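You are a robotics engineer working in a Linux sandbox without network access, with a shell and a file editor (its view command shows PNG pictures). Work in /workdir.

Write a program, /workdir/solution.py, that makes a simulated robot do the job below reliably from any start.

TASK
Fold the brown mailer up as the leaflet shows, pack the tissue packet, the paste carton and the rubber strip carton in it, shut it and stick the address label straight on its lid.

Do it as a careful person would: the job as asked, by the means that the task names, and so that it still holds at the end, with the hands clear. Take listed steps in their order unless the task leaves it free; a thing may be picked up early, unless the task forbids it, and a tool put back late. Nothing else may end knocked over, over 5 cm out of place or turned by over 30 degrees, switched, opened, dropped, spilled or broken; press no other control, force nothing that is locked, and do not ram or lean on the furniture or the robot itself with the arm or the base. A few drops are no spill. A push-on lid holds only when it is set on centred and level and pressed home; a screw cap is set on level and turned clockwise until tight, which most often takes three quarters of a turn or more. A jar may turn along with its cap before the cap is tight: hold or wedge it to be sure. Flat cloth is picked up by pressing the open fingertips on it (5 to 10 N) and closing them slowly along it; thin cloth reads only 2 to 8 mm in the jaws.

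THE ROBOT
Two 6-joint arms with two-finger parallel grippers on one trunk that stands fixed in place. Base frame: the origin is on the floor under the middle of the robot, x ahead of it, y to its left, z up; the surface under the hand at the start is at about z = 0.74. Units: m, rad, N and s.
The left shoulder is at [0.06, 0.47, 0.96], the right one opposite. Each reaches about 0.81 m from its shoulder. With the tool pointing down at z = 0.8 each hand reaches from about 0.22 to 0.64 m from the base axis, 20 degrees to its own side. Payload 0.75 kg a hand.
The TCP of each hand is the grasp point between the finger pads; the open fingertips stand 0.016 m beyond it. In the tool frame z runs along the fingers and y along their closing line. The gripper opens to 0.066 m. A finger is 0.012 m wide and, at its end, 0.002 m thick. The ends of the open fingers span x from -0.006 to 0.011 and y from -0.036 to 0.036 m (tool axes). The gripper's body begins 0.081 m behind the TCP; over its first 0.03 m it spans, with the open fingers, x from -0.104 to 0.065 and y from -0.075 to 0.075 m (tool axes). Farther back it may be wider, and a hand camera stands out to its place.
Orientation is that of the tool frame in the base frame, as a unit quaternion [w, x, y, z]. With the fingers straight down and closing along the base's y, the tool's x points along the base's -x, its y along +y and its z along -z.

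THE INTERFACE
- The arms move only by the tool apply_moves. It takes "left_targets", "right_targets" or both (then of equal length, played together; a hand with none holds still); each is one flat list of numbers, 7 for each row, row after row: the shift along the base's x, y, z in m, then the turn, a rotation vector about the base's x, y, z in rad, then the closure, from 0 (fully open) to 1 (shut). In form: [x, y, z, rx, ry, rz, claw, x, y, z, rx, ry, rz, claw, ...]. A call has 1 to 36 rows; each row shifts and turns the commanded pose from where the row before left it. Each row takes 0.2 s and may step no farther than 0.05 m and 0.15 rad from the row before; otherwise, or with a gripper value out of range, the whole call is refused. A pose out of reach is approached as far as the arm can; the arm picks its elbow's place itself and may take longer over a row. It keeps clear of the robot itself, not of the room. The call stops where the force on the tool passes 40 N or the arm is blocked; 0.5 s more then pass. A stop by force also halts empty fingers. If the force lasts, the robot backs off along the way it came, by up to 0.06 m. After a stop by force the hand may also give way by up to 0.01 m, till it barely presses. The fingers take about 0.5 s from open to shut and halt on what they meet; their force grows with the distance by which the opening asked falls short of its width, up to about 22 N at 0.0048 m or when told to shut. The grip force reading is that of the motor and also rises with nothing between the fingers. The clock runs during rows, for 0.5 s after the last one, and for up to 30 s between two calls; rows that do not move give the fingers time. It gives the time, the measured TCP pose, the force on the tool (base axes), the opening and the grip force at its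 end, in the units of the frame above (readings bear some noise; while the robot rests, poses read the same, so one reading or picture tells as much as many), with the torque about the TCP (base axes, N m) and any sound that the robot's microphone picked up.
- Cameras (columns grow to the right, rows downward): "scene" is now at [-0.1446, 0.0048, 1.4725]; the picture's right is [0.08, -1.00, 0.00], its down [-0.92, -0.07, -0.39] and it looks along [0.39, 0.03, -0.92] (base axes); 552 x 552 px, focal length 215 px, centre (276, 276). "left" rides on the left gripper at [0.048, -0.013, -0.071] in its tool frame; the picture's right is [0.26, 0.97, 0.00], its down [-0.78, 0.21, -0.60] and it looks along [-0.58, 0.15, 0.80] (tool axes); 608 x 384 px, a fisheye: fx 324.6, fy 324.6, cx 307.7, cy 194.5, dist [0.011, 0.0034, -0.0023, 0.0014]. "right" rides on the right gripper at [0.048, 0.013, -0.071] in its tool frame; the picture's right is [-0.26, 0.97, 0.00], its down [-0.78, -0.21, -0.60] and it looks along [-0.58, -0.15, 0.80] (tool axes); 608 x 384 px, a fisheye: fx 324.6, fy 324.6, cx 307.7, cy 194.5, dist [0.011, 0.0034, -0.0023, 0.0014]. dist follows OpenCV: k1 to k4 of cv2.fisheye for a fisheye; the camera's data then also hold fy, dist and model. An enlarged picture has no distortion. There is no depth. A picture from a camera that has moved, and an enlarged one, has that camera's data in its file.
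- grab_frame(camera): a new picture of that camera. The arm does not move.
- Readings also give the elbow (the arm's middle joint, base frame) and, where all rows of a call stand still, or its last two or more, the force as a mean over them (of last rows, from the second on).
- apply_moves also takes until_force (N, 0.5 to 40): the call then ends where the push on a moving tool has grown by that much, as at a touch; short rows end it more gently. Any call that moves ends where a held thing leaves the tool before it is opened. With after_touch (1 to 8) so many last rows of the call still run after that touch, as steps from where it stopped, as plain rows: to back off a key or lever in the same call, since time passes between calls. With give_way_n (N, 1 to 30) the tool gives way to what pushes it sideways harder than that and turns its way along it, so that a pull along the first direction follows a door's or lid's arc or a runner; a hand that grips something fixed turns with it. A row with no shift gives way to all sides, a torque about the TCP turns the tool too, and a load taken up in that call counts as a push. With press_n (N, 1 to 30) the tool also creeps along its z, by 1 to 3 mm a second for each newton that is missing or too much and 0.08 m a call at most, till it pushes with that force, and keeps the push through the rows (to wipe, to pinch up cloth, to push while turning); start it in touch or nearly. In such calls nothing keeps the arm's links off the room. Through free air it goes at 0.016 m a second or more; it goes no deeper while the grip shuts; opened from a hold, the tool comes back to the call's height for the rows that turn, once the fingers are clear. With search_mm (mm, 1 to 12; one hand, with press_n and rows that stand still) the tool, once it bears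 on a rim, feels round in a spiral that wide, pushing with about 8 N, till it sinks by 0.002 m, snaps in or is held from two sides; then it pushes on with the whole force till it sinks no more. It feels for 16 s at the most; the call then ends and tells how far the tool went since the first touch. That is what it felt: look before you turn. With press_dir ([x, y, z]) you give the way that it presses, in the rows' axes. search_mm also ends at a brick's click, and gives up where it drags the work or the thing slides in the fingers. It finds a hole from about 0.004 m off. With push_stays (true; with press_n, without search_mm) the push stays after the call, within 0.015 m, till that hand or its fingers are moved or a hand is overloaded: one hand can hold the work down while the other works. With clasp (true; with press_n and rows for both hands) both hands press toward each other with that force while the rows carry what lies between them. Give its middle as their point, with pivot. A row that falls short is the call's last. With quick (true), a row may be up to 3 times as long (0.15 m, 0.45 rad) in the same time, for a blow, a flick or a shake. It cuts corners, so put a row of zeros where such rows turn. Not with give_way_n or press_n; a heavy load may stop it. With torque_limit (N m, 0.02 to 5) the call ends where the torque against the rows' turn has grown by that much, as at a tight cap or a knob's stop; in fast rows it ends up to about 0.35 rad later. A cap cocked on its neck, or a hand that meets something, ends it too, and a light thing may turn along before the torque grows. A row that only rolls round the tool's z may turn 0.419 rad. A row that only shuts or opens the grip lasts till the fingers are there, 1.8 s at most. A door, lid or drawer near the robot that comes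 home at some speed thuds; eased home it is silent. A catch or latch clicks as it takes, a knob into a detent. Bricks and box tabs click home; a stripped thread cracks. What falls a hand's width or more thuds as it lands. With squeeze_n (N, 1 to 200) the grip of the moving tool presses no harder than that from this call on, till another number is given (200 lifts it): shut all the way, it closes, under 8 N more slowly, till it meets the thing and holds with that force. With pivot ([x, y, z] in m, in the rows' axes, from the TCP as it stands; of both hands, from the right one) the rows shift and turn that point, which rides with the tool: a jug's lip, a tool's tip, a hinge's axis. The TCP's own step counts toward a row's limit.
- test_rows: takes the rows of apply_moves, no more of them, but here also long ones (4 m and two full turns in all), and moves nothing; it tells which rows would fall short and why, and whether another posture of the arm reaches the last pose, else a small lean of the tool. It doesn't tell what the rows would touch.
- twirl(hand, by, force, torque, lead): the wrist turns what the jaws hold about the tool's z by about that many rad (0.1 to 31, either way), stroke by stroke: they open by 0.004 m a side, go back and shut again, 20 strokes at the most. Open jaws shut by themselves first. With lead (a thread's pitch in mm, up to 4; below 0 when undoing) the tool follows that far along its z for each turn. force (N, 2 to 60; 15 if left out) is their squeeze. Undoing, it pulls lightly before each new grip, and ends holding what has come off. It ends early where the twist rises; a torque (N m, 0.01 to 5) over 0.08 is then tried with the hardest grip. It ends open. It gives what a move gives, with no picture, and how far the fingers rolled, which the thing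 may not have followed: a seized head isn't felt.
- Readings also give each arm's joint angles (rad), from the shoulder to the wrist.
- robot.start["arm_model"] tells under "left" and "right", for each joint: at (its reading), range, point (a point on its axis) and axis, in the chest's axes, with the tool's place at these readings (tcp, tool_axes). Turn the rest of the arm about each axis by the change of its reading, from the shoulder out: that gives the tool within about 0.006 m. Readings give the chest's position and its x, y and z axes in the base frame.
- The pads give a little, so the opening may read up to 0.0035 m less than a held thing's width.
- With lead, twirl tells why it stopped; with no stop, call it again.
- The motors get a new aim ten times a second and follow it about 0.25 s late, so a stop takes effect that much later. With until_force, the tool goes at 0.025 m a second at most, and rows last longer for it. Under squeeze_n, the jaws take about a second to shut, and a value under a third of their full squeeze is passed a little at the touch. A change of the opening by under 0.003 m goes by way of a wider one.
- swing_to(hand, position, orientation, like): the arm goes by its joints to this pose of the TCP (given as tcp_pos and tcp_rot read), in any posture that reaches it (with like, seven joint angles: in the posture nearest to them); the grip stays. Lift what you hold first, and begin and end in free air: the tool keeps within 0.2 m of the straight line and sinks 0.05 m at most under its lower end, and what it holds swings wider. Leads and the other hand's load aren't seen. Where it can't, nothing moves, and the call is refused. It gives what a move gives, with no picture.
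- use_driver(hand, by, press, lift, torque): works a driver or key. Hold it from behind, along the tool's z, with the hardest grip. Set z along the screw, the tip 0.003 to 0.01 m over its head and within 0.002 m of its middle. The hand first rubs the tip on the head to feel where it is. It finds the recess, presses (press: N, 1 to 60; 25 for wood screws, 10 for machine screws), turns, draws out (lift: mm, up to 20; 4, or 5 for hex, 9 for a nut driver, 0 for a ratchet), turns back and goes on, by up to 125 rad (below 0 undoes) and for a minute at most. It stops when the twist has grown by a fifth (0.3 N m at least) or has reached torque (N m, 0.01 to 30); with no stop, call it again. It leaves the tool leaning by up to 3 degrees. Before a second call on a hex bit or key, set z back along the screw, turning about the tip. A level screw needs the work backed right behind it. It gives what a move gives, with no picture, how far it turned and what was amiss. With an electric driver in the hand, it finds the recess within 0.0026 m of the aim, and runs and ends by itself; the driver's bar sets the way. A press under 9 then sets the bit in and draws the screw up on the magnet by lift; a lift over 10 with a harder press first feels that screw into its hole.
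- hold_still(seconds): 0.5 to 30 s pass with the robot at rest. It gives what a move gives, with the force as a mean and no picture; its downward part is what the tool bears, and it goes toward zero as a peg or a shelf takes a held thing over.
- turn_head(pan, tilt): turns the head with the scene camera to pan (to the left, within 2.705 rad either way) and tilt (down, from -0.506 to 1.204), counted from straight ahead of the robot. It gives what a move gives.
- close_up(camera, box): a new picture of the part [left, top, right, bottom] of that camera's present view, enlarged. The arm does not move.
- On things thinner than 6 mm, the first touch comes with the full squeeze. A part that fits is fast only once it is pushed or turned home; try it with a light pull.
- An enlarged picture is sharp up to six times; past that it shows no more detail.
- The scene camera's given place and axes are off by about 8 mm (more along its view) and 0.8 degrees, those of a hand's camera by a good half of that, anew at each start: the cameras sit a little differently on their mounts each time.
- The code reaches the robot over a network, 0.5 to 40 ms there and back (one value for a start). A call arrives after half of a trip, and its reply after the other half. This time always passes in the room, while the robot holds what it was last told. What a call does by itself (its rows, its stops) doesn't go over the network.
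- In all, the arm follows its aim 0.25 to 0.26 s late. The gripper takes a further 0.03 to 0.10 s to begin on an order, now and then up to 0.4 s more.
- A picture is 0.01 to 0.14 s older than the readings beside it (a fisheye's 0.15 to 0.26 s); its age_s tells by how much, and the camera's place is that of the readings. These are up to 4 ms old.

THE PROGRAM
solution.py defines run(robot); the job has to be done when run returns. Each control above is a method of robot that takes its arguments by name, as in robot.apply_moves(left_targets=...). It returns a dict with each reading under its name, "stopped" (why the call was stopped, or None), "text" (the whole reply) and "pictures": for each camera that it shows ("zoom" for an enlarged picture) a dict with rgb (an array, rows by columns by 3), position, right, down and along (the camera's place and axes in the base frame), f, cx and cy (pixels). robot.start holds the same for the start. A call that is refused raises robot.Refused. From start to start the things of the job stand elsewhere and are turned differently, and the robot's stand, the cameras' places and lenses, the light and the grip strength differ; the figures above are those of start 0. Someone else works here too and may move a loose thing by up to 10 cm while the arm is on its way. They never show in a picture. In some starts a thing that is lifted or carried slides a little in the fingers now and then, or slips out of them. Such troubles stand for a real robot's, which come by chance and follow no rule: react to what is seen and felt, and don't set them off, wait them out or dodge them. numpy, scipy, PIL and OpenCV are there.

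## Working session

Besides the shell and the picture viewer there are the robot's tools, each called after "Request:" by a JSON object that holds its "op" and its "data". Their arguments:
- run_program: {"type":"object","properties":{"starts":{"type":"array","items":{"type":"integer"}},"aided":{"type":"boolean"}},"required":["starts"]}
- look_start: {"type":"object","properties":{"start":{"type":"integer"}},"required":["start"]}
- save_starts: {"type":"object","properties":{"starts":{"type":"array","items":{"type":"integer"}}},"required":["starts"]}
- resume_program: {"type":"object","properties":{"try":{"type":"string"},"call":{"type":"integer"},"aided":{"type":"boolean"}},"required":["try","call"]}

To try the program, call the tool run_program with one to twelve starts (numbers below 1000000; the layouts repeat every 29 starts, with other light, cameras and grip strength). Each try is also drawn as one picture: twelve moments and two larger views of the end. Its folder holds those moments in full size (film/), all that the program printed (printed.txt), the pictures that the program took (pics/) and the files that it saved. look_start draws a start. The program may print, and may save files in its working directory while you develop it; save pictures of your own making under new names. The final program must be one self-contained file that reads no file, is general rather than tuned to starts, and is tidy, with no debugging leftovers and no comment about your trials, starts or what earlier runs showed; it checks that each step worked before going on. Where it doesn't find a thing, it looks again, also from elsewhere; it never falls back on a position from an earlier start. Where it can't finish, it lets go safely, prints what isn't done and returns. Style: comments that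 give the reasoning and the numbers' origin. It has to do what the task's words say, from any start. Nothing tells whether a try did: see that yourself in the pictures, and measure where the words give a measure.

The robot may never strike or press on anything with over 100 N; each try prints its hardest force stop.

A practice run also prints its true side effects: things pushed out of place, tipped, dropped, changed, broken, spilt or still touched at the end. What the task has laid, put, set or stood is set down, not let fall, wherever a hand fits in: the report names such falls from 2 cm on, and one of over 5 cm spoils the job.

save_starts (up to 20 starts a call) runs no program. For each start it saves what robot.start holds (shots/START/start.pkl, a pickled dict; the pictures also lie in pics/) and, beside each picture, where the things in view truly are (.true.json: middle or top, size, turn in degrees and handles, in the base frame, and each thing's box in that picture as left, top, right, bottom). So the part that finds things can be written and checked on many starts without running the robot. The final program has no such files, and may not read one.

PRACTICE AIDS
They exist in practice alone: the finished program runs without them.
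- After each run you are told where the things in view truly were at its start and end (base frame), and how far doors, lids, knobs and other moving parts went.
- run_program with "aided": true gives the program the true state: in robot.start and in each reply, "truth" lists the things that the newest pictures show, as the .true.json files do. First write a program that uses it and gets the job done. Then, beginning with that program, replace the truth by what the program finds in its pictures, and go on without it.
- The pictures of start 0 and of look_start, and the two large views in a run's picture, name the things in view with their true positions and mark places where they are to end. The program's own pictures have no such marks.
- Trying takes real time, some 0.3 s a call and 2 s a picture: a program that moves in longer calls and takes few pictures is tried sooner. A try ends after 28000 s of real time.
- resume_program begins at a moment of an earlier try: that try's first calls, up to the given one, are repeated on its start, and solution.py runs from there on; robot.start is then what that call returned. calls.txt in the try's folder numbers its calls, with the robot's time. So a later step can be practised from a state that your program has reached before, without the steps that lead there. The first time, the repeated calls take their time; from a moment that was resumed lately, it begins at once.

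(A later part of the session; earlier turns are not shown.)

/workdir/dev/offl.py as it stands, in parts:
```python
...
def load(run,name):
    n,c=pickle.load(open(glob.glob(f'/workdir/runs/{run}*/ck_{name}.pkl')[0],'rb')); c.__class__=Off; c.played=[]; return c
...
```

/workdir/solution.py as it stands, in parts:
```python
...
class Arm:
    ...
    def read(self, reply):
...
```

```bash
cd /workdir; cat src/e_watch.py src/f_fold.py; cat dev/harness.py
```

```text
# ---------------------------------------------------------------- finding things

def whiteness(c):
    """Blue is what tells white from card, wood and mat: they reach 165 in glare, white paper gives 215 and more."""
    return np.minimum(c[..., 0], c[..., 2]) - np.maximum(c[..., 0] - c[..., 2] - 25, 0)


# The colour that only that thing bears, on seven tenths of its length: yellow, white, red.
# In the two ratios card, wood and mat reach 0.35 at most, and the things give 0.5 and more.
KEY_COLOUR = {"tissue packet": lambda c: c[..., 1] - c[..., 2] - 2 * np.maximum(0.85 * c[..., 0] - c[..., 1], 0) > 0.4 * (c[..., 1] + 20),
              "paste carton": lambda c: whiteness(c) > 185,
              "rubber strip carton": lambda c: c[..., 0] - c[..., 1] > 0.42 * (c[..., 0] + 20)}


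def patch(mask, points):
    """Area (samples) and frame of a grid's largest patch, of those that end short of its far and left edges."""
    count, labels = cv2.connectedComponents(cv2.morphologyEx(np.uint8(mask), cv2.MORPH_CLOSE, np.ones((3, 3))))
    areas = np.bincount(labels.ravel()) * ~np.isin(np.arange(count), [0, *labels[-1], *labels[:, -1]])
    return areas.max(), Frame(*points[labels == areas.argmax()].mean(0)[:2])


class Watcher(Cell):

    def view_of(self, frame, half, z=0):
        return self.scene_view(frame([[half, half, z], [half, -half, z], [-half, half, z], [-half, -half, z]]))

    def look(self, *arms):
        """Draw these hands back (both if none is named) and find the mailer's place and folds; farther afield if need be."""
        self.park(*arms)
        box = self.box
        corners = np.concatenate([on_panel(name, self.angles, np.c_[panel[3], np.zeros(len(panel[3]))]) for name, panel in PANELS.items()])
        for reach, swing, head in ((24, 12, True), (125, 35, True), (24, 12, True), (24, 12, False)):
            around = box(np.concatenate([corners + [reach * i, reach * j, 0] for i in (1, -1) for j in (1, -1)]))
            view = self.scene_view(around) if head else self.view_from_above((arms or self.arms)[0], box.origin)
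            found, angles, evidence = fit_mailer(Outlines(view, head), box, self.angles, self.seen, reach, swing)
            if reach > 100:
                box = found
            elif evidence > 0.5:
                self.box, self.angles, self.seen = found, angles, dict(angles)
                return
        raise Failed("the mailer can't be made out")

    def find_leaflet(self):
        """The leaflet's foot is where the table behind the mat first turns white."""
        xs, ys = np.arange(262, 420, 2), np.arange(-200, 201, 20)
        colours, points = self.view_of(Frame(*self.blank(330, 0, 0)[:2]), 240).plan(self.blank, xs, ys, -9)
        white = whiteness(colours)
        white = white > (np.percentile(white, 90) + np.median(white[:3])) / 2
        foot = xs[white.argmax(0)][white.any(0)]
        if len(foot) > 8:
            slope, at = theilslopes(foot, ys[white.any(0)])[:2]
            self.leaflet = Frame(*self.blank(at, 0, 0)[:2], self.blank.yaw - np.arctan(slope))

    def view_from_above(self, arm, at):
        """A picture from a hand high over this point, for what the head can't see."""
        poses = [(at + [-0.05, 0.06 * arm.side, up], leaning(arm.side, 15, toward)) for up in (0.2, 0.14) for toward in (20, 35)]
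        self.play(self.travel(arm, *self.pick(arm, poses, lambda pose: [pose]), OPENING), free=True)
        view = self.hand_view(arm)
        self.park(arm)
        return view

    def find_goods(self):
        """Find each of the goods by its colour; measures and gives those that aren't in the mailer."""
        missing, xs, ys = list(GOODS), np.arange(-160, 381, 2), np.arange(-200, 501, 2)
        for above in (None, self.box.origin, self.blank(70, 300, 0)):
            view = self.scene_view(self.blank([[x, y, 0] for x in xs[[0, -1]] for y in ys[[0, -1]]])) if above is None else self.view_from_above(self.left, above)
            colours, points = view.plan(self.blank, xs, ys, 16)
            # Where the leaflet may stand counts as one white patch that runs off the grid, so no part of it passes for the carton.
            leaflet = ((self.leaflet_foot().local(points)[..., 0] > -4) | (xs[:, None] == xs[-1])) & (ys < 350)
            for name in list(missing):
                area, near = patch(KEY_COLOUR[name](colours) | leaflet & (name == "paste carton"), points)
                if area < 30:
                    continue
                missing.remove(name)
                if self.angles.get("front", 0) > 60 and np.all(abs(self.box.local(near.origin)[:2]) < [47, 85]):
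                    self.goods.pop(name, None)
                else:
                    close = Outlines(self.view_of(near, 100) if above is None else view)
                    self.goods[name] = close.locate(block(GOODS[name]), near, GOODS[name][0] * 0.15 + 10, 90)[0]
            if not missing:
                return self.goods
        raise Failed(f"the {missing[0]} is nowhere to be seen")

    def spot(self, name):
        """Measure a thing from the hand that is about to take it, which cancels that arm's errors."""
        at, evidence = Outlines(self.hand_view(self.left)).locate(block(GOODS[name]), self.goods[name], 14, 9)
        # Bare mat gives less than 0, a green carton at the mat's edge 0.4.
        if evidence < 0.2:
            raise Blocked(f"the {name} isn't where it was")
        self.goods[name] = at

    def find_white(self, around, reach, z, tilt=0, view=None):
        """The label's frame within `reach` mm of this one, as the head sees it at height z; None if it isn't there."""
        view, span = view or self.view_of(around, reach + 30, z), np.arange(-reach, reach, 2)
        colours, points = view.plan(around, span, span, z)
        area, near = patch(whiteness(colours) > 175, points)
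        if area < 300:     # of the whole label's 850
            return None
        return Outlines(view).locate(block((*LABEL, 0.2)), Frame(*near.origin[:2], around.yaw), 15, 45, z, tilt)[0]

    def find_label(self):
        """The label on its feeder, which stands to the right of where the blank lay."""
        around = Frame(*self.blank(70, -320, 0)[:2], self.blank.yaw)
        found = (self.find_white(around, 150, LABEL_Z)
                 or self.find_white(around, 150, LABEL_Z, view=self.view_from_above(self.right, around(0, 0, LABEL_Z))))
        if found is None:
            raise Failed("there is no label on the feeder")
        self.label = found

    def spot_label(self):
        at, evidence = Outlines(self.hand_view(self.right)).locate(block((*LABEL, 0.2)), self.label, 14, 9, LABEL_Z)
        if evidence < 0.4:
            raise Blocked("the label isn't where it was")
        self.label = at


# ---------------------------------------------------------------- folding

WORK_X = 0.39  # nearer than this, the robot's own platform leaves no room for the hands before the mailer
HOLD = 11      # N on the card; with the joints' friction, 18 N would read as 40 N and stop the robot


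class Folder(Watcher):

    def hold(self, arm, *choices, gap=0, z=CARD, force=HOLD):
        """Press the fingertips on card at height z, at the first (x, y, axes) that suits the arm."""
        B = self.box
        x, y, axes = self.pick(arm, choices, lambda c: [(B(c[0], c[1], z + 2), B.axes @ c[2])])
        axes, low = B.axes @ axes, z + corner_drop(axes)
        self.go(self.travel(arm, B(x, y, low + 10) - axes[:, 2] * 0.035, axes, gap).to(B(x, y, low + 5)))
        self.play(Path(arm).to(B(x, y, low - 0.5), speed=0.02).to(push=-EZ * force))

    def let_go(self, arm, back=0.04):
        self.play(Path(arm).to(push=0).by(-arm.goal_axes[:, 2] * back, speed=0.06), free=True)

    def catch_edge(self, arm, edge, out, axes, gap, force):
        """Set one fingertip on the mat beyond a flat panel's edge and press its pad against that edge.

        It must meet the edge while it still bears on the mat, or it rides over the thin card.
        """
        B = self.box
        inward, outer = -B.axes @ out, finger(axes, gap, B.axes @ out)
        start = B(edge + out * 6 + EZ * corner_drop(axes)) - outer
        self.go(self.travel(arm, start + EZ * 0.03, axes, gap).to(start + EZ * 0.006))
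        self.play(Path(arm).to(start - EZ * MM, speed=0.015).to(push=-EZ * 3))
        start[2] = arm.pose()[0][2]
        self.play(Path(arm).to(start + inward * 0.008, push=inward * 3 - EZ * 3.5, speed=0.012))
        for _ in range(4):
            was = (arm.pose()[0] - start) @ inward
            self.play(Path(arm).to(start + inward * was, push=inward * force - EZ * 3.5, steps=3))
            if (arm.pose()[0] - start) @ inward < was + 0.7 * MM:
                break
        return arm.pose()[0] + outer, outer

    def crease_flat_panel(self, arm, panel, edge, out, axes, top, follow, force=5.5, gap=0.034):
        """Bend a flat panel up by its edge to `top` degrees, so that a finger fits under it afterward.

        Only friction (0.65) lifts the edge, and only while the pad is within 30 degrees of square
        to it, so the hand turns by `follow` of the panel's angle. False if the edge slipped off.
        """
        B, edge, out = self.box, np.r_[edge, 0], unit([*out, 0])
        met, outer = self.catch_edge(arm, edge, out, B.axes @ axes, gap, force)
        self.play(Path(arm).to(met - outer, push=B.axes @ out * -force - EZ * 0.5, steps=4))
        given, held = 0, True
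        for angles in np.array_split(np.linspace(0, top, int(top / 2.5) + 1), [1, 4, 8, 13]):
            path = Path(arm)
            for angle in angles:
                R, t = folded(panel, {panel: angle})
                spin, inward = B.axes @ turn(rotvec(R) * follow) @ B.axes.T, -B.axes @ R @ out
                path.to(met + B.axes @ (R @ edge + t - edge) * MM - spin @ outer + inward * given, spin @ B.axes @ axes,
                        push=B.axes @ R @ EZ * min(angle / 15, 1) * force * 0.3 + inward * force, steps=1)
            self.play(path)
            # What the card and the arms give is taken up, to keep the push; a jump means a slip.
            gave = -arm.error() @ inward
            given += gave
            held = gave < force * 0.6 * MM
            if not held:
                break
        self.angles[panel] = max(0, angle - 20)
        self.play(Path(arm).wait(8 * held).by(-inward * 0.012, push=0, speed=0.04))
        return held

    def wedge_under(self, arm, start, end, axes, gap, force=2):
        """Slide the lower fingertip along the mat, under a raised flap and on under the panel that bears it."""
        B, axes = self.box, self.box.axes @ axes
        lower, way = finger(axes, gap, -EZ), unit(B(*end, 0) - B(*start, 0))
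        self.go(self.travel(arm, B(*start, 35) - lower - way * 0.01, axes, gap).to(B(*start, 7) - lower))
        self.play(Path(arm).to(B(*start, 0) - lower, speed=0.015).to(push=-EZ * 3))
        z = B.local(arm.pose()[0] + lower)[2]
        self.play(Path(arm).to(B(*end, z) - lower, push=way * force * 2 - EZ * 2, speed=0.02))

    def roles(self):
        """Side, working hand and holding hand: the arm nearer to the mailer does the folding."""
        return (1, self.left, self.right) if self.blank.origin[1] > 0.01 else (-1, self.right, self.left)

    def sweep(self, arm, pose, start, end, step=2.5, loaded=True):
        """Move along pose(angle), which gives tip, axes, gap and push."""
        path = Path(arm)
        for angle in np.linspace(start, end, int(abs(end - start) / step) + 2):
            tip, axes, gap, push = pose(angle)
            path.to(tip, axes, gap, push * loaded, steps=1)
        self.play(path)

    def dwell(self, seconds):
        """A crease goes on setting for some seconds."""
        self.take(self.robot.hold_still(seconds=seconds))

    def crease_wing(self):
        s, hand, holder = self.roles()
        B = self.box
        self.hold(holder, *[(x, -s * y, side_on(-s, ahead, pitch)) for x, y, ahead, pitch in (
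            (140, 45, 58, 52), (140, 55, 70, 60), (140, 55, 20, 42), (118, 70, 20, 42), (118, 72, 30, 50))])
        out, toward = hand.choose([(10, 30), (12, 36), (10, 20), (15, 40)],
                                  lambda c: [(B(158, 106 * s, z), leaning(s, c[0] - turned, c[1])) for z, turned in ((4, 0), (25, 20))])
        self.crease_flat_panel(hand, hand.name + " wing", (158, 130.7 * s), (0, s), leaning(s, out, toward), 36, 0.55)
        self.let_go(holder, 0.02)

    def hold_floor(self):
        s, _, holder = self.roles()
        self.hold(holder, *[(x, -s * y, side_on(-s, ahead, pitch)) for pitch in (38, 46) for x, y, ahead in ((-10, 58, 0), (25, 68, -2))])

    def raise_back(self):
        """Get a finger under the lid by way of its wing, and turn lid and back wall over like a page."""
        s, hand, holder = self.roles()
        self.hold_floor()
        slant = lambda ahead, out, roll: Rz(rad(ahead * s)) @ leaning(s, out) @ Rz(rad(180 + max(roll, 14) * s))
        ahead = hand.choose([0, 8, 16], lambda a: [(self.box(150, y * s, 20), slant(a, 47, 0)) for y in (48, 120)])

        def fork(angle, gap=0.06, y=68):
            # The hand rolls with the lid, which keeps the lower finger's pad flat on it.
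            B, (R, t) = self.box, folded("back", {"back": angle})
            axes = B.axes @ slant(np.interp(angle, [40, 80], [ahead, 0]), np.interp(angle, [20, 80], [47, 68]), angle)
            x = np.interp(angle, [20, 80], [140, 170])
            return B(R @ [x, y * s, 0] + t) - finger(axes, gap, -R @ EZ), axes, gap, B.axes @ R @ EZ * min(2.5, angle / 8)

        def pinch(angle):
            # Past upright the hand also presses the crease on the mat, so that it needs no holding hand.
            B, (R, t) = self.box, folded("back", {"back": angle})
            # At the end it lags the lid, to keep its rail off the mat, and stays square to the robot, to spare its wrist.
            axes = Rz(B.yaw * np.interp(angle, [110, 150], [1, 0])) @ Ry(rad(90 - np.interp(angle, [0, 130, 150], [0, 130, 143]))) @ slant(0, 68, 90)
            return B(R @ [170, 68 * s, CARD / 2] + t), axes, 0, B.axes @ R @ [-np.interp(angle, [100, 135], [7, 3]), 0, 2]

        self.wedge_under(hand, (150, 137 * s), (140, 68 * s), slant(ahead, 47, 0), 0.06)
        self.sweep(hand, fork, 5, 86)
        if self.box.origin[0] < WORK_X - 0.008:
            self.dwell(3)
            self.sweep(hand, fork, 86, 44, 6, loaded=False)
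            self.angles["back"] = 44
            self.play(Path(hand).to(*fork(44, 0.003, 85)[:3], speed=0.06).to(gap=0).wait(2))
            self.let_go(holder)
            shift = EX * (WORK_X - self.box.origin[0])
            self.play(Path(hand).by(shift + EZ * 0.002, speed=0.05))
            self.box = Frame(*(self.box.origin + shift)[:2], self.box.yaw)
            self.play(Path(hand).to(*fork(42)[:3], speed=0.06))
            self.look(holder)
            self.hold_floor()
            self.sweep(hand, fork, 42, 86)
        self.play(Path(hand).to(*fork(86, 0.003), speed=0.06).to(*pinch(86)[:3]).wait(2).to(push=pinch(86)[3]))
< truncated lines 261-346 >
...ins; builtins._G=globals()
    n,c=pickle.load(open(glob.glob(f'/workdir/runs/{run}*/ck_{name}.pkl')[0],'rb'))
    if cls: c.__class__=cls
    if not hasattr(c,'angles'): c.angles={}
    c.robot=Counted(robot,n); c.take(robot.start)
    for a in c.arms:
        if not hasattr(a,'push'): a.push=np.zeros(3); a.loaded_q=a.goal_q.copy()
    return c
SHORT={'front wall':'F','back wall':'B','lid':'Lid','tuck flap':'Tk','left front ear':'lfe','right front ear':'rfe','left back ear':'lbe','right back ear':'rbe','left outer wall':'lo','left wall top':'lt','left inner wall':'li','right outer wall':'ro','right wall top':'rt','right inner wall':'ri','left lid wing':'lw','right lid wing':'rw'}
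SEEN={}
def state(c):
    T=c.robot.truth; out=[]
    for k,v in SHORT.items():
        t=T.get('brown mailer '+k)
        if t and t['n']>=c.robot.n-1 and abs(t['now']-SEEN.get(k,0))>1.5: SEEN[k]=t['now']; out.append(f"{v}={t['now']:.0f}")
    m=T.get('brown mailer')
    if m: out.append('box%s yaw%.0f tilt%s'%(c.blank.local(np.array(m['centre'])).round(1),m['yaw']+90,m['tilt']))
    return ' '.join(out)
def show(c,tag,hands=(),save=True):
    v=c.scene_view(c.box([[-110,160,0],[-110,-160,0],[130,0,150]])); k=len(glob.glob('s_*.png'))
    Image.fromarray(v.rgb).save(f's_{k:02d}_{tag}.png')
    print(tag,'|',state(c),'|',' '.join('%s tip%s err%s w%.1f'%(a.name[0],c.box.local(a.pose()[0]),a.error()/MM,a.width/MM) for a in c.arms if a.goal[2]<0.96))
    for a in hands: Image.fromarray(c.picture(a.name).rgb).save(f's_{k:02d}_{tag}_{a.name[0]}.png')
    return v
def sync_truth(c):
    c.picture('scene'); m=c.robot.truth['brown mailer']; c.box=Frame(*(np.array(m['centre'][:2])+c.truth_off),rad(m['yaw']+90))
def lean(a,out,ahead=0,roll=0):
    return Rx(rad(-out*a.side))@Ry(rad(ahead))@Rz(rad(roll*a.side))@DOWN
def ang(c,k):
    t=c.robot.truth.get('brown mailer '+{v:n for n,v in SHORT.items()}[k])
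    return t['now'] if t and t['n']>=c.robot.n-1 else np.nan
def Fest(a): return a.felt()
def zoom(c,a,p,tag,half=32):
    v=View(c.robot.grab_frame(camera=a.name)['pictures'][a.name]) if not hasattr(c,'_hv') else c._hv
    c._hv=v; v.place,v.axes=camera_pose(a,a.q+a.offset); at=np.clip(v.project(np.asarray(p)),half,v.size-half)
    z=c.picture(a.name,[*(at-half),*(at+half)]); Image.fromarray(z.rgb).save(f"s_{len(glob.glob('s_*.png')):02d}_{tag}.png")
def tsync(c):
    c.picture('scene'); m=c.robot.truth['brown mailer']
    if not hasattr(c,'truth_off'): c.truth_off=np.array([0.003,-0.005])
    c.box=Frame(*(np.array(m['centre'][:2])+c.truth_off),rad(m['yaw']+90)); return c.box

LONG={'front':'F','back':'B','lid':'Lid','tuck':'Tk',**{f'{n} {k}':n[0]+v for n in('left','right') for k,v in(('front ear','fe'),('back ear','be'),('outer','o'),('top','t'),('inner','i'),('wing','w'))}}
TOP=[globals()[k] for k in('Job','Labeller','Closer','Packer','Builder','Folder') if k in globals()][0]
class Dev(TOP):
    leaflet=None; clicks=0
    def look(c,*arms,tag='look'):
        c.park(*arms); c.picture('scene'); m=c.robot.truth['brown mailer']
        if not hasattr(c,'truth_off'): c.truth_off=c.blank.origin[:2]-np.array(getattr(c,'truth0',[0.341,-0.026]))
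        c.box=Frame(*(np.array(m['centre'][:2])+c.truth_off),rad(m['yaw']+90))
        if not hasattr(c,'angles'): c.angles={}
        for k,v in LONG.items():
            t=c.robot.truth.get('brown mailer '+{v:n for n,v in SHORT.items()}[v])
            if t: c.angles[k]=t['now']
        if np.isfinite(backang(c)): c.angles['back']=backang(c)
        print(tag,' '.join('%s=%.0f'%(LONG[k],v) for k,v in c.angles.items() if abs(v)>0.6),state(c).split('box')[-1])
        c.goods={}
        for k in GOODS:
            t=c.robot.truth.get(k)
            if t: c.goods[k]=Frame(*(np.array(t['centre'][:2])+c.truth_off),rad(t['yaw']))
        if m['tilt']>5: raise SystemExit
    def play(c,*p,**k):
        r=Folder.play(c,*p,**k)
        if getattr(c,"talk",0)>bool(k.get("free")) or max(np.linalg.norm(q.arm.error()) for q in p)>0.018: print('    ',' '.join('%s %s F%s'%(q.arm.name[0],c.box.local(q.arm.pose()[0]),q.arm.felt()) for q in p),state(c))
        return r
    def route(c,arm,*k):
        cl=c.room(arm).clearance(*arm_balls(arm.side,k[1]+arm.offset,k[2]))
        if cl<-0.001: print('    END CLEARANCE',arm.name,round(cl,3))
        t0=time.process_time(); w=Folder.route(c,arm,*k)
        if len(w)>2 and getattr(c,'talk',0): print('    route',arm.name,len(w),'%.1fs'%(time.process_time()-t0))
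        return w
def begin(robot):
    c=Dev(Counted(robot)); c.calibrate()
    c.truth0=c.robot.truth['brown mailer']['centre'][:2]
    if c.truth0[0]<0.26: c.leaflet=Frame(*c.blank(360,0,0)[:2])
    elif c.truth0[0]<0.29: c.leaflet=Frame(*c.blank(295,0,0)[:2])
    print('blank',c.blank.origin/MM,c.truth0); return c
def backang(c,n0=None):
    """Back wall's angle from where lid, wings or tuck are (the wall itself is often hidden from the truth list)."""
    T=c.robot.truth; m=T['brown mailer']; F=Frame(*m['centre'][:2],rad(m['yaw']+90)); n0=n0 or c.robot.n-1
    t=T.get('brown mailer back wall')
    if t and t['n']>=n0: return t['now']
    A={k:T['brown mailer '+{v:n for n,v in SHORT.items()}[v]]['now'] for k,v in LONG.items() if 'brown mailer '+{v:n for n,v in SHORT.items()}[v] in T}
    for k,pn,at in(('lid','lid',151.3),('tuck flap','tuck',223.5),('right lid wing','right wing',151),('left lid wing','left wing',151)):
        t=T.get('brown mailer '+k)
        if t and t['n']>=n0:
            p=F.local(np.array(t['centre'])); m=on_panel(pn,{**A,'back':0},[at,0 if 'wing' not in k else 106*(1 if 'left' in k else -1),1.3])
            return np.degrees(np.arctan2(p[2]-1.3,p[0]-47.5)-np.arctan2(m[2]-1.3,m[0]-47.5))
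    return np.nan

def goods(c):
    c.picture('scene')
    for k in GOODS:
        t=c.robot.truth[k]; print('  ',k[:6],c.box.local(np.array(t['centre'])+[*c.truth_off,0]),t['yaw'],'tilt',t.get('tilt'),'' if t['n']>=c.robot.n-1 else 'stale')

def vdata(v): return dict(png=cv2.imencode('.png',v.rgb)[1],position=v.place,right=v.axes[:,0],down=v.axes[:,1],along=v.axes[:,2],f=v.f[0],fy=v.f[1],cx=v.centre[0]+.5,cy=v.centre[1]+.5,dist=v.dist)
def fr(f): return None if f is None else (*f.origin[:2],f.yaw)
def log(c,kind,v,**kw):
    pickle.dump(dict(kind=kind,view=vdata(v),n=c.robot.n,box=fr(c.box),blank=fr(c.blank),angles=dict(c.angles),goods={k:fr(f) for k,f in c.goods.items()},label=fr(c.label),arms=[(a.q+a.offset,a.width) for a in c.arms],truth=c.robot.truth,off=c.truth_off,**kw),open('d_%03d_%s.pkl'%(c.robot.n,kind),'wb'))
def extent(c):
    P=np.concatenate([on_panel(k,c.angles,[[*p,0] for p in v[3]]) for k,v in PANELS.items()])
    return c.box(np.concatenate([P+[25*i,25*j,0] for i in(1,-1) for j in(1,-1)]))
def tframe(c,name,add=0):
    t=c.robot.truth[name]; return Frame(*(np.array(t['centre'][:2])+c.truth_off),rad(t['yaw']+add))
def true_angles(T,n0):
    A={}; m=T['brown mailer']; F=Frame(*m['centre'][:2],rad(m['yaw']+90))
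    for k,s in LONG.items():
        t=T.get('brown mailer '+{v:n for n,v in SHORT.items()}[s])
        if t and t['n']>=n0: A[k]=t['now']
    for w,sg in(('front',-1),('back',1)):
        for side in('left','right'):
            t=T.get(f'brown mailer {side} {w} ear')
            if w not in A and t and t['n']>=n0:
                p=F.local(np.array(t['pivot'])); A[w]=np.degrees(np.arctan2(p[2]-1.3,sg*p[0]-47.5))
    return A
class Aided(TOP):
    """Real vision; the truth is only printed beside it, and pictures are logged."""
    said={}; seen={}; leaflet=None; clicked=False; tries=5; carried=None; label=None; goods={}; truth_off=np.zeros(2)
    def scene_view(c,p): c.v=TOP.scene_view(c,p); return c.v
    def hand_view(c,a): c.v=TOP.hand_view(c,a); return c.v
    def log(c,kind,**kw): log(c,kind,c.v,**kw)
    def __getstate__(c): return {k:v for k,v in c.__dict__.items() if k!='v'}
    def calibrate(c):
        TOP.calibrate(c); print('blank',c.blank.origin[:2]/MM,c.nsights,[a.mount_fit for a in c.arms])
        if c.robot.truth: c.truth0=c.robot.truth['brown mailer']['centre'][:2]; c.truth_off=c.blank.origin[:2]-np.array(c.truth0)
    def solve_offsets(c,s): c.nsights=[len(v) for v in s.values()]; return TOP.solve_offsets(c,s)
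    def regain(c,gaps):
        import inspect
        print('     in',[f.function for f in inspect.stack(0)[1:7] if f.function not in('play','go','settle','sweep','achieve','work','<lambda>')],*['%s%s w%.0f F%s'%(a.name[0],c.box.local(a.pose()[0]).round(),a.width/MM,a.force.round()) for a in gaps])
        TOP.regain(c,gaps)
    def look(c,*arms):
        was=dict(box=fr(c.box),angles=dict(c.angles),seen=dict(c.seen))
        try: TOP.look(c,*arms)
        finally:
            n0=c.robot.n; T={}; d=''
            if c.robot.truth:
                c.picture('scene'); T=true_angles(c.robot.truth,n0); m=c.robot.truth['brown mailer']; F=tframe(c,'brown mailer',90); e=F.local(c.box.origin)[:2]
                if np.linalg.norm(e)>3 or abs(F.yaw-c.box.yaw)>0.025: d='d%s%.1f'%(e,np.degrees(c.box.yaw-F.yaw))
                if m['tilt']>2: d+=' TILT%d'%m['tilt']
            c.log('look',n0=n0,was=was)
            inside=lambda k:c.locked.get({'l':1,'r':-1}.get(k[0]) if ' ' in k else 0) and k.split()[-1] in('ear','top','inner')
            wrong=lambda k:not inside(k) and abs(T.get(k,c.angles[k])-c.angles[k])>(2 if 'wing' in k and c.angles[k]>60 else 6); new=lambda k:not inside(k) and abs(c.angles[k]-c.said.get(k,0))>(4 if c.angles[k]>12 else 12)
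            print(' L%d'%n0,' '.join('%s=%.0f'%(LONG[k],v)+('/%.0f'%T[k] if wrong(k) else '') for k,v in c.angles.items() if new(k) or wrong(k)),'(%.0f %.0f %.0f)'%(*c.box.origin[:2]/MM,np.degrees(c.box.yaw)),d,'q%.2f'%LAST['q'] if LAST['q']<0.68 else '')
            c.said={k:v if new(k) else c.said.get(k,0) for k,v in c.angles.items()}
    def off(c,k,f,add=0,tol=5):
        if c.robot.truth.get(k,{'n':-9})['n']>=c.robot.n-3:
            F=tframe(c,k,add); e=F.local(f.origin)[:2]; a=(np.degrees(f.yaw-F.yaw)+90)%180-90
            if np.linalg.norm(e)>tol or abs(a)>3: print('   off',k[:6],e,'%.0f'%a)
    def find_goods(c):
        c.log('goods') if False else None; v=[]; sv=c.scene_view
        c.scene_view=lambda p:(v.append(sv(p)),v[-1])[1]
        try: return TOP.find_goods(c)
        finally:
            del c.scene_view; log(c,'goods',v[0])
            for k,f in c.goods.items(): c.off(k,f,tol=9)
    def spot(c,name):
        try: TOP.spot(c,name)
        finally: c.log('spot',name=name)
        c.off(name,c.goods[name],tol=8)
    def note(c,tag): pass
    def view_from_above(c,*a): print('   ABOVE',c.robot.n); return TOP.view_from_above(c,*a)
    def find_white(c,*a,**k):
        f=TOP.find_white(c,*a,**k); c.log('white',args=(fr(a[0]),*a[1:])); 
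        if f is not None: c.off('address label',f,90,8 if a[2]==LABEL_Z else 3)
        if a[2]!=LABEL_Z and f is not None: print('   white z%d'%a[2],'' if f is None else '%s %.1f'%(c.box.local(f.origin)[:2],np.degrees(f.yaw-c.box.yaw)))
        return f
    def spot_label(c):
        try: TOP.spot_label(c)
        finally: c.log('spotlabel')
        c.off('address label',c.label,90,8)
    def settle(c,*arms,**k):
        e0=[a.error()/MM for a in arms]; ok=TOP.settle(c,*arms,**k)
        if not ok: print('   UNSETTLED',c.robot.n,*['%s at%s e0%s e%s'%(a.name[0],c.box.local(a.goal),e,a.error()/MM) for a,e in zip(arms,e0)])
        return ok
    def route(c,arm,*k):
        cl=c.room(arm).clearance(*arm_balls(arm.side,k[1]+arm.offset,k[2]))
        if cl<-0.003: print('    END CLEARANCE',c.robot.n,arm.name,round(cl,3))
        return TOP.route(c,arm,*k)
    def mark(c,name):
        if name in('shut','label') and c.robot.truth: c.picture('scene'); c.dwell(.5); print('  ',lidstate(c))
        if name=='packed' and c.robot.truth:
            c.picture('scene'); print('  ',*['%s%s%.0f/%s'%(k[0],c.box.local(tframe(c,k).origin)[:2],np.degrees(tframe(c,k).yaw-c.box.yaw)%180,c.robot.truth[k]['tilt']) for k in GOODS])
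        ckpt(c,name)
    def achieve(c,what,done,step):
        global TRIES; TRIES=c.tries+2*('goods' in what or 'back' in what); n=c.robot.n
        TOP.achieve(c,what,done,step); tag=TAGS[[s[0] for s in c.plan()].index(what)]
        if tag and c.robot.n>n: c.mark(tag)
TAGS=['','aside','back','walls','','ears','left','right','packed','flaps','shut','label']
LAST={'q':1}; _fit=fit_mailer
def fit_mailer(*a): r=_fit(*a); LAST['q']=r[2]; return r
def onward(c,tag):
    if not hasattr(c,'locked'): c.locked={1:TAGS.index(tag)>=6,-1:TAGS.index(tag)>=7}
    c.robot.strict=False; c.work(c.plan()[TAGS.index(tag)+1:])
class Trace(Aided):
    """Prints hands and truth after every call while c.talk is set."""
    talk=0; pics=()
    def play(c,*p,**k):
        try: return Aided.play(c,*p,**k)
        finally:
            if c.talk:
                T=c.robot.truth; A=true_angles(T,c.robot.n); F=tframe(c,'brown mailer',90); o=''
                for n,v in A.items():
                    if abs(v-SEEN.get(n,0))>1.9: SEEN[n]=v; o+=' %s=%.0f'%(LONG[n],v)
                b=np.r_[c.box.local(F.origin)[:2],np.degrees(F.yaw-c.box.yaw)]
                if abs(b-SEEN.get('box',0)).max()>1: SEEN['box']=b; o+=' box%s'%b.round()
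                if T['brown mailer']['tilt']>1: o+=' tilt%d'%T['brown mailer']['tilt']
                print(c.robot.n,*['%s%s w%.0f F%s'%(q.arm.name[0],c.box.local(q.arm.pose()[0]).round(),q.arm.width/MM,q.arm.felt().round()) for q in p],o)
                for a in c.pics: Image.fromarray((c.picture(a) if a!='scene' else c.view_of(c.box,130,40)).rgb).save(f"s_{len(glob.glob('s_*.png')):02d}_{c.robot.n}.png")
np.set_printoptions(formatter={'float_kind':lambda v:('%.1f'%v).replace('.0','') if abs(v)>=.05 else '0'})
def lidstate(c):
    T=c.robot.truth; n0=c.robot.n; A=true_angles(T,n0); F=tframe(c,'brown mailer',90); m=T['brown mailer']; F0=Frame(*m['centre'][:2],rad(m['yaw']+90))
    o=' '.join('%s=%.0f'%(LONG[k],A[k]) for k in('front','back','lid','tuck','left wing','right wing') if k in A)
    for k in('left lid wing','right lid wing','tuck flap'):
        t=T.get('brown mailer '+k)
        if t and t['n']>=n0 and not(k[0]=='r' and ' lp' in o): o+=' %sp%s'%(k[0],F0.local(np.array(t['pivot']))[::2].round())
    return o+' box%s'%np.r_[c.box.local(F.origin)[:2],np.degrees(F.yaw-c.box.yaw)].round()+(' tilt%d'%m['tilt'] if m['tilt']>1 else '')
class Lid(Aided):
    talk=0; chunk=7
    def play(c,*p,**k):
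        if not c.talk: return Aided.play(c,*p,**k)
        n=max(len(q) for q in p); m=n if k.get('free') else c.chunk
        for i in range(0,n,m):
            ps=[]
            for q in p:
                r=Path(q.arm); r.extend(q.wait(n-len(q))[i:i+m]); r.end=r[-1]; ps.append(r)
            Aided.play(c,*ps,**k)
            if not k.get('free') or c.talk>1: print(c.robot.n,*['%s%s F%s'%(q.arm.name[0],c.box.local(q.arm.pose()[0]).round(),q.arm.felt().round()) for q in p],lidstate(c))
```

```bash
cd /workdir; cat > /tmp/leads.py <<'E'
import pickle,glob,sys,builtins,numpy as np
src=open('/workdir/solution.py').read()
G={'__name__':'sol'}; exec(src,G); builtins._G=G
np.set_printoptions(linewidth=200)
import re
R={'left':[], 'right':[]}
for f in sorted(glob.glob('/workdir/runs/09[45]_*/ck_*.pkl')):
    try: n,c=pickle.load(open(f,'rb'))
    except Exception as e: print(f,e); break
    for a in c.arms:
        if np.linalg.norm(a.goal-[0.27,0.43*a.side,0.97])<0.011:
            # lead as it would be after settling
            R[a.name].append((f,a.lead[:,0]+a.goal_q-a.q,a.lead[:,1]))
for k,v in R.items():
    L=np.array([x[1] for x in v])*1e3; print(k,len(L),'median',np.median(L,0).round(1),'mad',(1.48*np.median(abs(L-np.median(L,0)),0)).round(1),'wind',np.median([x[2] for x in v],0).round(4)*1e3)
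    for t in ('aside','walls','ears','right','flaps','label'):
        L=np.array([x[1] for x in v if t in x[0].split('/')[-1]])*1e3
        if len(L): print('  ',t,len(L),np.median(L,0).round(1),(1.48*np.median(abs(L-np.median(L,0)),0)).round(1),abs(L).max(0).round())
E
python /tmp/leads.py; sed -n 1,22p dev/harness.py; sed -n 148,194p src/f_fold.py
```

```text
left 198 median [ 3.  11.4  1.3 -4.2 -3.   7.6] mad [12.4 10.4 11.7  8.6 10.1 15. ] wind [ 2.5 18.9  6.5  1.6  3.1  1.8]
   aside 22 [ 2.9 10.2  6.3 -4.  -3.9  5.2] [ 6.9  9.3 11.5  5.3 13.5 12.1] [67. 43. 76. 40. 50. 83.]
   walls 21 [ 1.3 12.  -0.1 -2.9 -4.5  3.5] [10.2  7.9  5.   9.3  5.3 11.6] [20. 29. 17. 20. 16. 26.]
   ears 21 [ -0.7  12.9   0.8 -12.8  -4.8  15.3] [15.2  4.7  8.4 14.6  9.2 14.4] [32. 30. 29. 26. 40. 31.]
   right 19 [ 2.9  8.8  8.  -6.  -4.1  6.2] [13.5 12.9  6.3 11.5  6.4 17.6] [25. 38. 21. 33. 28. 28.]
   flaps 18 [3.2 6.6 1.2 1.6 0.6 4.1] [12.9  9.7 10.2  6.6 19.6 11.7] [15. 28. 27. 17. 26. 21.]
   label 18 [ 8.5 11.3  0.2 -0.2  2.   9.1] [22.2 10.9 11.5  8.8 15.6 16.4] [32. 43. 22. 21. 27. 34.]
right 198 median [ -4.6  13.5  -2.6   8.3  -0.9 -10.6] mad [11.5 13.2 13.9 14.3 14.6 18. ] wind [ 2.8 18.2  6.4  2.1  3.3  2. ]
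   aside 22 [ -5.2  21.3 -13.9   4.9   5.   -5.5] [13.7  8.6 15.2  9.8 16.6 13.5] [33. 39. 41. 29. 30. 30.]
   walls 21 [-3.8 13.7 -7.9 -0.3  1.7  4.8] [ 8.4 13.  13.5  7.1 12.5 16.7] [24. 29. 27. 28. 24. 30.]
   ears 21 [-0.6 12.4 -3.5 11.8 -6.5 -4.3] [ 6.5 14.2 12.8 14.8 12.2 14.6] [25. 41. 58. 29. 30. 36.]
   right 19 [ -5.7  17.9  -4.4  11.6  -2.8 -18.3] [15.8 14.5 19.7 15.8 16.1 12.9] [25. 41. 56. 27. 31. 44.]
   flaps 18 [ -4.3  10.4   0.9  12.6  -9.3 -14.1] [ 9.5 12.9 14.8 17.3 16.4 18.1] [34. 33. 51. 30. 38. 48.]
   label 18 [ 1.  11.  -0.2  3.3 -7.3 -3.1] [19.6 12.9 15.5 10.5 12.4 16.9] [29. 43. 53. 28. 41. 27.]
"""Dev only: call counting, checkpoints for resume_program, truth printing."""
import pickle, glob, os, time
from PIL import Image
np.set_printoptions(precision=1, suppress=True, linewidth=200)
class Counted:
    def __init__(s, robot, n=0):
        s._r=robot; s.n=n; s.start=robot.start; s.Refused=robot.Refused; s.truth={}; s.t=0; s.strict=True; s.note(robot.start)
    def note(s,r):
        for t in r.get('truth',[]) or []: s.truth[t['name']]=dict(t,n=s.n)
        s.t=r.get('t',s.t)
    def __getattr__(s,k):
        f=getattr(s._r,k)
        def g(**kw):
            r=f(**kw); s.n+=1; s.note(r); was=s.__dict__.get('last'); s.last=r if 'left_wrist_force' in r else was
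            if r.get('stopped'):
                h='left' if 'left hand' in r['stopped'] else 'right'
                print('   STOP',s.n,r['stopped'][11:50],*([np.round(x[h+'_wrist_force']) for x in(was,r) if x] if 'force' in r['stopped'] else []))
                if s.strict: raise SystemExit
            for l in r.get('text','').split('\n'):
                if l.startswith('heard'): print(' (%s %d)'%(l[7:40],s.n),end='')
            if k=='apply_moves' and ('short' in r['text'] or 'reach' in r['text']): print('   TEXT',s.n,[l for l in r['text'].split('\n') if 'short' in l or 'reach' in l][0][:200])
            return r
        self.sweep(hand, pinch, 86, 150)
        self.dwell(10)
        self.sweep(hand, pinch, 150, 110, 4)
        self.sweep(hand, pinch, 110, 90, 4, loaded=False)
        self.angles["back"] = 90
        self.play(Path(hand).to(gap=0.05).wait(2).by([0, 0.055 * s, 0.06]), free=True)

    def under_front(self, angle, y, out):
        """The working hand's pose and push with one finger under the front wall, leaning `out` degrees aside."""
        B, s, gap = self.box, self.roles()[0], np.interp(angle, [90, 140], [OPENING, 0.025])
        axes = B.axes @ Ry(rad(-np.interp(angle, [60, 146], [24, 33]))) @ leaning(s, out, 0, -90)
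        R, t = folded("front", {"front": angle})
        # At first the pad bears the wall's edge 10 mm from its tip; later the tip bears on the wall.
        tip = B(R @ [-93.6, y * s, -2] + t) if angle > 60 else B(R @ [-104.6, y * s, 0] + t + [5, 0, -9])
        way = B.axes @ (R @ EZ + EX * np.interp(angle, [20, 70], [0.8, 0]))
        return tip - finger(axes, gap, -EX), axes, gap, way * np.clip((angle - self.angles["front"]) / 5, 0, 3.5 + angle / 100)

    def rock_back(self, arm):
        """Tip the mailer back with a finger on its lid: the crease gives 10 degrees, then the floor rises by as many."""
        B, s, back = self.box, arm.side, self.angles["back"]
        lid = lambda turned: B(on_panel("lid", {**self.angles, "back": back - turned}, [165, 60 * s, CARD + 3]))
        axes = arm.choose([B.axes @ side_on(s, a, p) for a, p in ((45, 35), (35, 35), (60, 45))], lambda R: [(lid(-12), R), (lid(20), R)])
        self.go(self.travel(arm, lid(-12), axes, 0), within=0.002)
        self.play(Path(arm).to(lid(5), speed=0.04).to(lid(20), speed=0.03))
        self.angles["back"] = back - 10
        return Path(arm).to(lid(0), speed=0.03)

    def raise_front(self):
        """Rock the blank back, slip a fingertip under the front edge, and bend the wall well past upright."""
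        B, (s, hand, holder) = self.box, self.roles()
        self.angles["front"] = 0
        # Near the holding hand the push turns the mailer least; the wall's middle has a thumb notch, 26 mm wide.
        y, out = self.pick(hand, [(y, out) for y in (-42, -26, 26) for out in (14, 3, 20, 26)], lambda c: [self.under_front(f, *c) for f in (0, 90, 151)])
        pose = lambda angle: self.under_front(angle, y, out)
        axes = pose(0)[1]
        outer, low = finger(axes, OPENING, -EX), corner_drop(axes)
        self.go(self.travel(hand, B(-110, y * s, low + 25) - outer, axes, OPENING).to(B(-110, y * s, low + 1.5) - outer))
        release = self.rock_back(holder)
        self.play(Path(hand).to(B(-95.5, y * s, low + 1.5) - outer, speed=0.03))
        self.play(release, free=True)
        self.hold(holder, *[(10, -s * 74, side_on(-s, -3, pitch)) for pitch in (35, 42)])
        self.sweep(hand, pose, 12, 151)
        self.dwell(10)
        self.sweep(hand, pose, 151, 80, 6, loaded=False)
        self.angles["front"] = 90
        self.play(Path(hand).by(-axes[:, 2] * 0.04), free=True)
        self.let_go(holder)
```

```bash
cd /workdir; cat src/i_lid.py; cat src/c_mailer.py
```

```text
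# ---------------------------------------------------------------- the lid

LID_Z = 61  # the top of the shut lid


class Closer(Packer):

    def grip_tuck(self, arm, tucks=(), lids=()):
        """Pinch the tuck by its side edge, so that it can be brought to these angles; gives pose(tuck, lid)."""
        B, s, rest, lid = self.box, arm.side, self.angles["tuck"], self.lid()

        def pose(tuck, lid, out, roll):
            R, t = folded("tuck", {**self.angles, "lid": lid + 90 - self.angles["back"], "tuck": tuck})
            along = R @ [-np.cos(rad(out)), -s * np.sin(rad(out)), 0]
            return B(R @ [229, 60 * s, CARD / 2] + t), B.axes @ aim(along, R @ EZ * roll), 0, -EZ * 3

        how = self.pick(arm, [(out, roll) for out in (70, 80, 60) for roll in (s, -s)],
                        lambda c: [pose(angle, lid, *c) for angle in (rest, *tucks)] + [pose(rest, angle, *c) for angle in lids])
        tip, axes = pose(rest, lid, *how)[:2]
        self.go(self.travel(arm, tip - axes[:, 2] * 0.035, axes, 0.04).to(tip), within=0.002)
        self.play(Path(arm).to(gap=0.003, steps=5).to(gap=0).wait(2).to(push=-EZ * 3))
        return lambda tuck, lid=lid: pose(tuck, lid, *how)

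    def leave_tuck(self, arm):
        self.play(Path(arm).to(push=0).to(gap=0.025).wait(2).by(-arm.goal_axes[:, 2] * 0.04), free=True)

    def fold_wing(self, s, top):
        """One finger pushes a wing round its crease; the other, behind the lid, lets the jaws set how far."""
        B, hand = self.box, self.arm_on(s)
        wing, rest = hand.name + " wing", self.angles.get(hand.name + " wing", 0)
        inward = B.axes @ folded("lid", self.angles)[0] @ EZ

        def pose(angle, ahead, pitch):
            R, t = folded(wing, {**self.angles, wing: angle})
            axes = B.axes @ side_on(s, ahead, pitch)
            gap = max(0, 36 * np.sin(rad(angle)) + CARD + np.interp(angle, [-10, 20, 125, 150], [0, 7, 7, 0])) * MM
            tip = B(R @ [158, 118 * s, np.interp(angle, [40, 130], [-2.5, 0])] + t) - finger(axes, gap, inward)
            return tip, axes, gap, B.axes @ R @ EZ * np.interp(angle, [rest, rest + 16, 130, 150], [0, 2, 2, 0])

        how = self.pick(hand, [(ahead, pitch) for pitch in (25, 15, 35) for ahead in (0, 5, -5)],
                        lambda c: [pose(angle, *c) for angle in (rest - 22, 60, 100, top)])
        push = lambda angle: pose(angle, *how)
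        tip, axes, gap, _ = push(rest - 22)
        self.go(self.travel(hand, tip - axes[:, 2] * 0.03, axes, gap).to(tip), within=0.002)
        self.sweep(hand, push, rest - 22, top, 5)
        self.dwell(5)
        self.sweep(hand, push, top, 82, 10, loaded=False)
        self.angles[wing] = 94
        self.play(Path(hand).by(-axes[:, 2] * 0.02), free=True)

    def open_wings(self):
        """Sides whose wing would land on the side wall: it has 1.4 mm to spare when square."""
        return [arm.side for arm in self.arms if self.angles.get(arm.name + " wing", 0) < 90.5]

    def fold_flaps(self):
        """One hand folds the tuck, or holds the lid by it, while the other folds its wing."""
        if self.set_right():
            return
        s = (self.open_wings() or [1])[0]
        holder, rest = self.arm_on(-s), self.angles.get("tuck", 0)
        tuck = self.grip_tuck(holder, (55, 112) if rest < 45 else ())
        if rest < 45:
            # No farther than the lid's closing will bend it, for its spring is what holds the lid shut.
            self.sweep(holder, tuck, rest, 110, 4)
            self.dwell(4)
            self.sweep(holder, tuck, 110, 55, 5)
            self.angles["tuck"] = 55
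        if self.open_wings():
            # A wing rests 0.64 degrees farther for each degree more that it was bent.
            rest = self.angles.get(self.arm_on(s).name + " wing", 0)
            self.fold_wing(s, 160 + (95 - rest) / 0.64 if rest > 80 else 160)
        self.leave_tuck(holder)

    def look(self, *arms):
        """Near shut, the lid lies within the mailer's outline and hides its flaps, so it is measured by its shading."""
        flaps = {arm.name + " wing": self.angles.get(arm.name + " wing", 0) for arm in self.arms}
        super().look(*arms)
        if self.lid() > 45 and all(self.locked.values()):
            lid = self.lid_by_shading()
            # Short of 62 degrees the tuck can't be in the mailer, and it has sprung back.
            self.angles.update(flaps, lid=lid + 90 - self.angles["back"], tuck=152 - 0.7 * lid if lid > 62 else 52)

    def lid(self):
        """The lid's angle from upright."""
        return self.angles.get("lid", 0) + self.angles.get("back", 0) - 90

    def lid_by_shading(self):
        """The lid's front edge is the first step in shade ahead of its hinge, on strips that pass the label by."""
        view, xs, steps = self.view_of(self.box, 120, LID_Z), np.arange(39, -56, -0.5), []
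        for ys in (range(32, 62, 2), range(62, 74), range(-74, -66)):
            shade = np.log(view.plan(self.box, xs, ys, LID_Z)[0].mean((1, 2)))
            steps.append(abs(shade[6:] - shade[:-6]))
        # The card's grain gives steps of 0.02 at most.
        step = np.r_[np.max(steps, axis=0), 1, 0]
        k = np.argmax(step > 0.045)
        while step[k + 1] > step[k]:
            k += 1
        lids, eye = np.arange(95, 40, -1), self.box.local(view.place)
        x, _, z = np.array([on_panel("lid", {"back": 91, "lid": lid - 1}, [198, 0, 0]) for lid in lids]).T
        return np.interp(xs[k + 3], eye[0] + (x - eye[0]) * (eye[2] - LID_Z) / (eye[2] - z), lids)

    def reopen_lid(self):
        """The tuck has missed the mailer: hold a side wall down, and bend the lid back until it stays open."""
        holder, hand, lid = self.right, self.left, self.lid()
        self.hold(holder, *[(-20, -90, side_on(-1, 0, pitch)) for pitch in (35, 42)], z=60, force=7)
        tuck = self.grip_tuck(hand, lids=(20, -22))
        self.sweep(hand, lambda angle: tuck(52, angle), lid, -22, 3, loaded=False)
        self.dwell(4)
        self.sweep(hand, lambda angle: tuck(52, angle), -22, 8, 4, loaded=False)
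        self.angles["lid"] = 8
        self.leave_tuck(hand)
        self.let_go(holder)

    def on_lid(self, lid, x, y, axes, force, clear=5):
        """Pose and push of a fingertip on the lid's outside; its middle stays `clear` of the card by its own thickness."""
        B, (R, t) = self.box, folded("lid", {"back": 90, "lid": lid})
        return B(R @ [x, y, -clear] + t), B.axes @ axes, 0, B.axes @ R @ EZ * force

    def tuck_in(self):
        """One fingertip bends the tuck in while the other brings the lid down; sideways their pushes cancel."""
        B, tucker, presser = self.box, self.left, self.right
        back, rest, start = self.angles["back"], self.angles["tuck"], self.lid()

        def bent(k):
            # From k = 46 on, k is the lid's angle from upright; its stiff crease has stood the back wall up by then.
            # At 111 degrees the tuck's end passes 6 to 11 mm inside the front wall, which it does with the lid at 57.
            lid, wall = np.interp(k, [0, 46, 100], [start - 3, 46, 100]), np.interp(k, [3, 16], [back, 90])
            return {"back": wall, "lid": lid + 90 - wall, "tuck": np.interp(k, [0, 9, 28, 46, 57, 73], [rest - 11, rest + 16, 91, 107, 111, 93])}

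        def on_tuck(k, first, last, pitch):
            # The fingertip bears near the tuck's end, where 5 N bend it; it stops above the front wall, which takes the tuck over.
            R, t = folded("tuck", bent(k))
            axes = B.axes @ side_on(1, np.interp(bent(k)["lid"], [5, 50], [first, last]), pitch)
            tip = R @ [np.interp(k, [35, 57, 73], [238, 235, 214]), 0, np.interp(k, [20, 50], [-2.5, -4])] + t
            return B(tip), axes, 0, B.axes @ R @ EZ * np.interp(k, [3, 15, 45, 60, 70], [0, 1.8, 3.2, 3.2, 0])

        def riding(k, follow, pitch):
            lid = bent(k)["lid"] + bent(k)["back"] - 90
            return self.on_lid(lid, 157, -25, Ry(rad(follow * (90 - lid))) @ side_on(-1, 0, pitch),
                               np.interp(k, [22, 32, 60, 80], [0, 4, 6, 8]), np.interp(k, [20, 27], [12, 5]))

        tuck = self.pick(tucker, [(first, last, pitch) for pitch in (60, 65, 70) for first in (15, 30) for last in (50, 60, 70)],
                         lambda c: [on_tuck(k, *c) for k in (0, 25, 45, 60, 73)])
        ride = self.pick(presser, [(follow, pitch) for pitch in (30, 35) for follow in (0.8, 1, 0.6)],
                         lambda c: [riding(k, *c) for k in (20, 40, 65, 90)])
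        tip, axes = on_tuck(0, *tuck)[:2]
        self.go(self.travel(tucker, tip - axes[:, 2] * 0.02, axes, 0).to(tip), within=0.002)
        self.sweep(tucker, lambda k: on_tuck(k, *tuck), 0, 20, 1.5)
        self.angles.update(bent(20))
        self.go(self.travel(presser, *riding(20, *ride)[:2], 0), within=0.002)
        for a, b in ((20, 46), (46, 73)):
            paths = Path(tucker), Path(presser)
            for k in np.arange(a, b) + 1:
                paths[0].to(*on_tuck(k, *tuck), steps=1)
                paths[1].to(*riding(k, *ride), steps=1)
            self.play(*paths)
        self.angles.update(bent(73))
        self.play(Path(tucker).by(B.axes @ [-0.025, 0.02, 0.015], speed=0.05), free=True)
        self.sweep(presser, lambda k: riding(k, *ride), 73, 92, 2)
        self.dwell(8)
        self.angles.update(bent(90), tuck=90)
        self.let_go(presser, 0.03)

    def press_lid(self):
        """The tuck is in but the lid isn't home: press it near its front edge, beside the label's place."""
        hand, axes, lid = self.left, leaning(1, 30), self.lid()
        self.go(self.travel(hand, *self.on_lid(lid, 185, 36, axes, 0, 16)[:2], 0), within=0.002)
        self.sweep(hand, lambda k: self.on_lid(k, 185, 36, axes, np.interp(k, [lid - 5, lid + 2, 92], [0, 3, 9]), 2), lid - 8, 92, 1.5)
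        self.dwell(8)
        self.angles.update(lid=180 - self.angles["back"], tuck=90)
        self.let_go(hand, 0.03)

    def shut_lid(self):
        if self.lid() > 62:
            self.press_lid()
        elif self.lid() > 30:
            self.reopen_lid()
        elif self.angles["tuck"] < 45 or self.open_wings():
            self.fold_flaps()
        elif not self.set_right():
            self.tuck_in()


# ---------------------------------------------------------------- the mailer's panels

def mailer_panels():
    """name: (parent, a point on its crease, the crease's axis, outline), all on the flat blank in mm."""
    across = lambda x0, x1, y: [(x0, -y), (x1, -y), (x1, y), (x0, y)]
    panels = {
        "floor": (None, None, None, across(-47.5, 47.5, 93)),
        "front": ("floor", (-47.5, 0), (0, 1), across(-104.6, -47.5, 90)),
        "back": ("floor", (47.5, 0), (0, -1), across(47.5, 105.6, 90)),
        "lid": ("back", (105.6, 0), (0, -1), across(105.6, 197, 82)),
        "tuck": ("lid", (197, 0), (0, -1), [(197, -77.4), (228, -77.4), (243, -70), (250, -55), (250, 55), (243, 70),
                                            (228, 77.4), (197, 77.4)])}
    ear = [(50.5, 90), (102.9, 90), (102, 108), (87.3, 133.1), (54.2, 133.1)]
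    wing = [(108, 82), (190.3, 82), (173.2, 130.7), (147.2, 130.7), (131, 119.3), (122, 110.9), (115.5, 103), (110, 92)]
    for name, s in (("left", 1), ("right", -1)):
        for part, parent, y, outline in (
                ("front ear", "front", 90, [(-x, y) for x, y in ear]), ("back ear", "back", 90, ear), ("wing", "lid", 82, wing),
                ("outer", "floor", 93, [(-48.8, 93), (48.8, 93), (48.8, 151), (-48.8, 151)]),
                ("top", name + " outer", 151, [(-47, 151), (47, 151), (47, 158), (-47, 158)]),
                ("inner", name + " top", 158, [(-44.8, 158), (44.8, 158), (41.8, 213.7), (-41.8, 213.7)])):
            panels[f"{name} {part}"] = parent, (0, y * s), (s, 0), [(x, y * s) for x, y in outline]
    return panels


PANELS = mailer_panels()


def folded(panel, angles):
    """Rotation and shift (mm) that carry a panel from the flat blank to where these angles (degrees) put it."""
    parent, on_crease, axis, _ = PANELS[panel]
    if parent is None:
        return np.eye(3), np.zeros(3)
    R, t = folded(parent, angles)
    p, bend = np.r_[on_crease, CARD / 2], turn(np.r_[axis, 0] * rad(angles.get(panel, 0)))
    return R @ bend, t + R @ (p - bend @ p)


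def on_panel(panel, angles, points):
    R, t = folded(panel, angles)
    return np.asarray(points, float) @ R.T + t


# ---------------------------------------------------------------- the other things (mm)

GOODS = {"tissue packet": (120, 30, 16), "paste carton": (84, 26, 18), "rubber strip carton": (52, 40, 16)}
LABEL = (45, 76)
LABEL_Z = 75  # on its feeder


def footprint(name, frame):
    """Points along the outline of one of the goods."""
    along = np.linspace(-0.5, 0.5, 9)
    return frame(np.array([p for a in along for b in (-0.5, 0.5) for p in ([a, b, 0], [b, a, 0])]) * GOODS[name])


def apart(name, frame, points):
    """How far (mm) points lie outside a thing's outline."""
    return (abs(frame.local(points)) - np.array(GOODS[name]) / 2)[:, :2].max(1)
```

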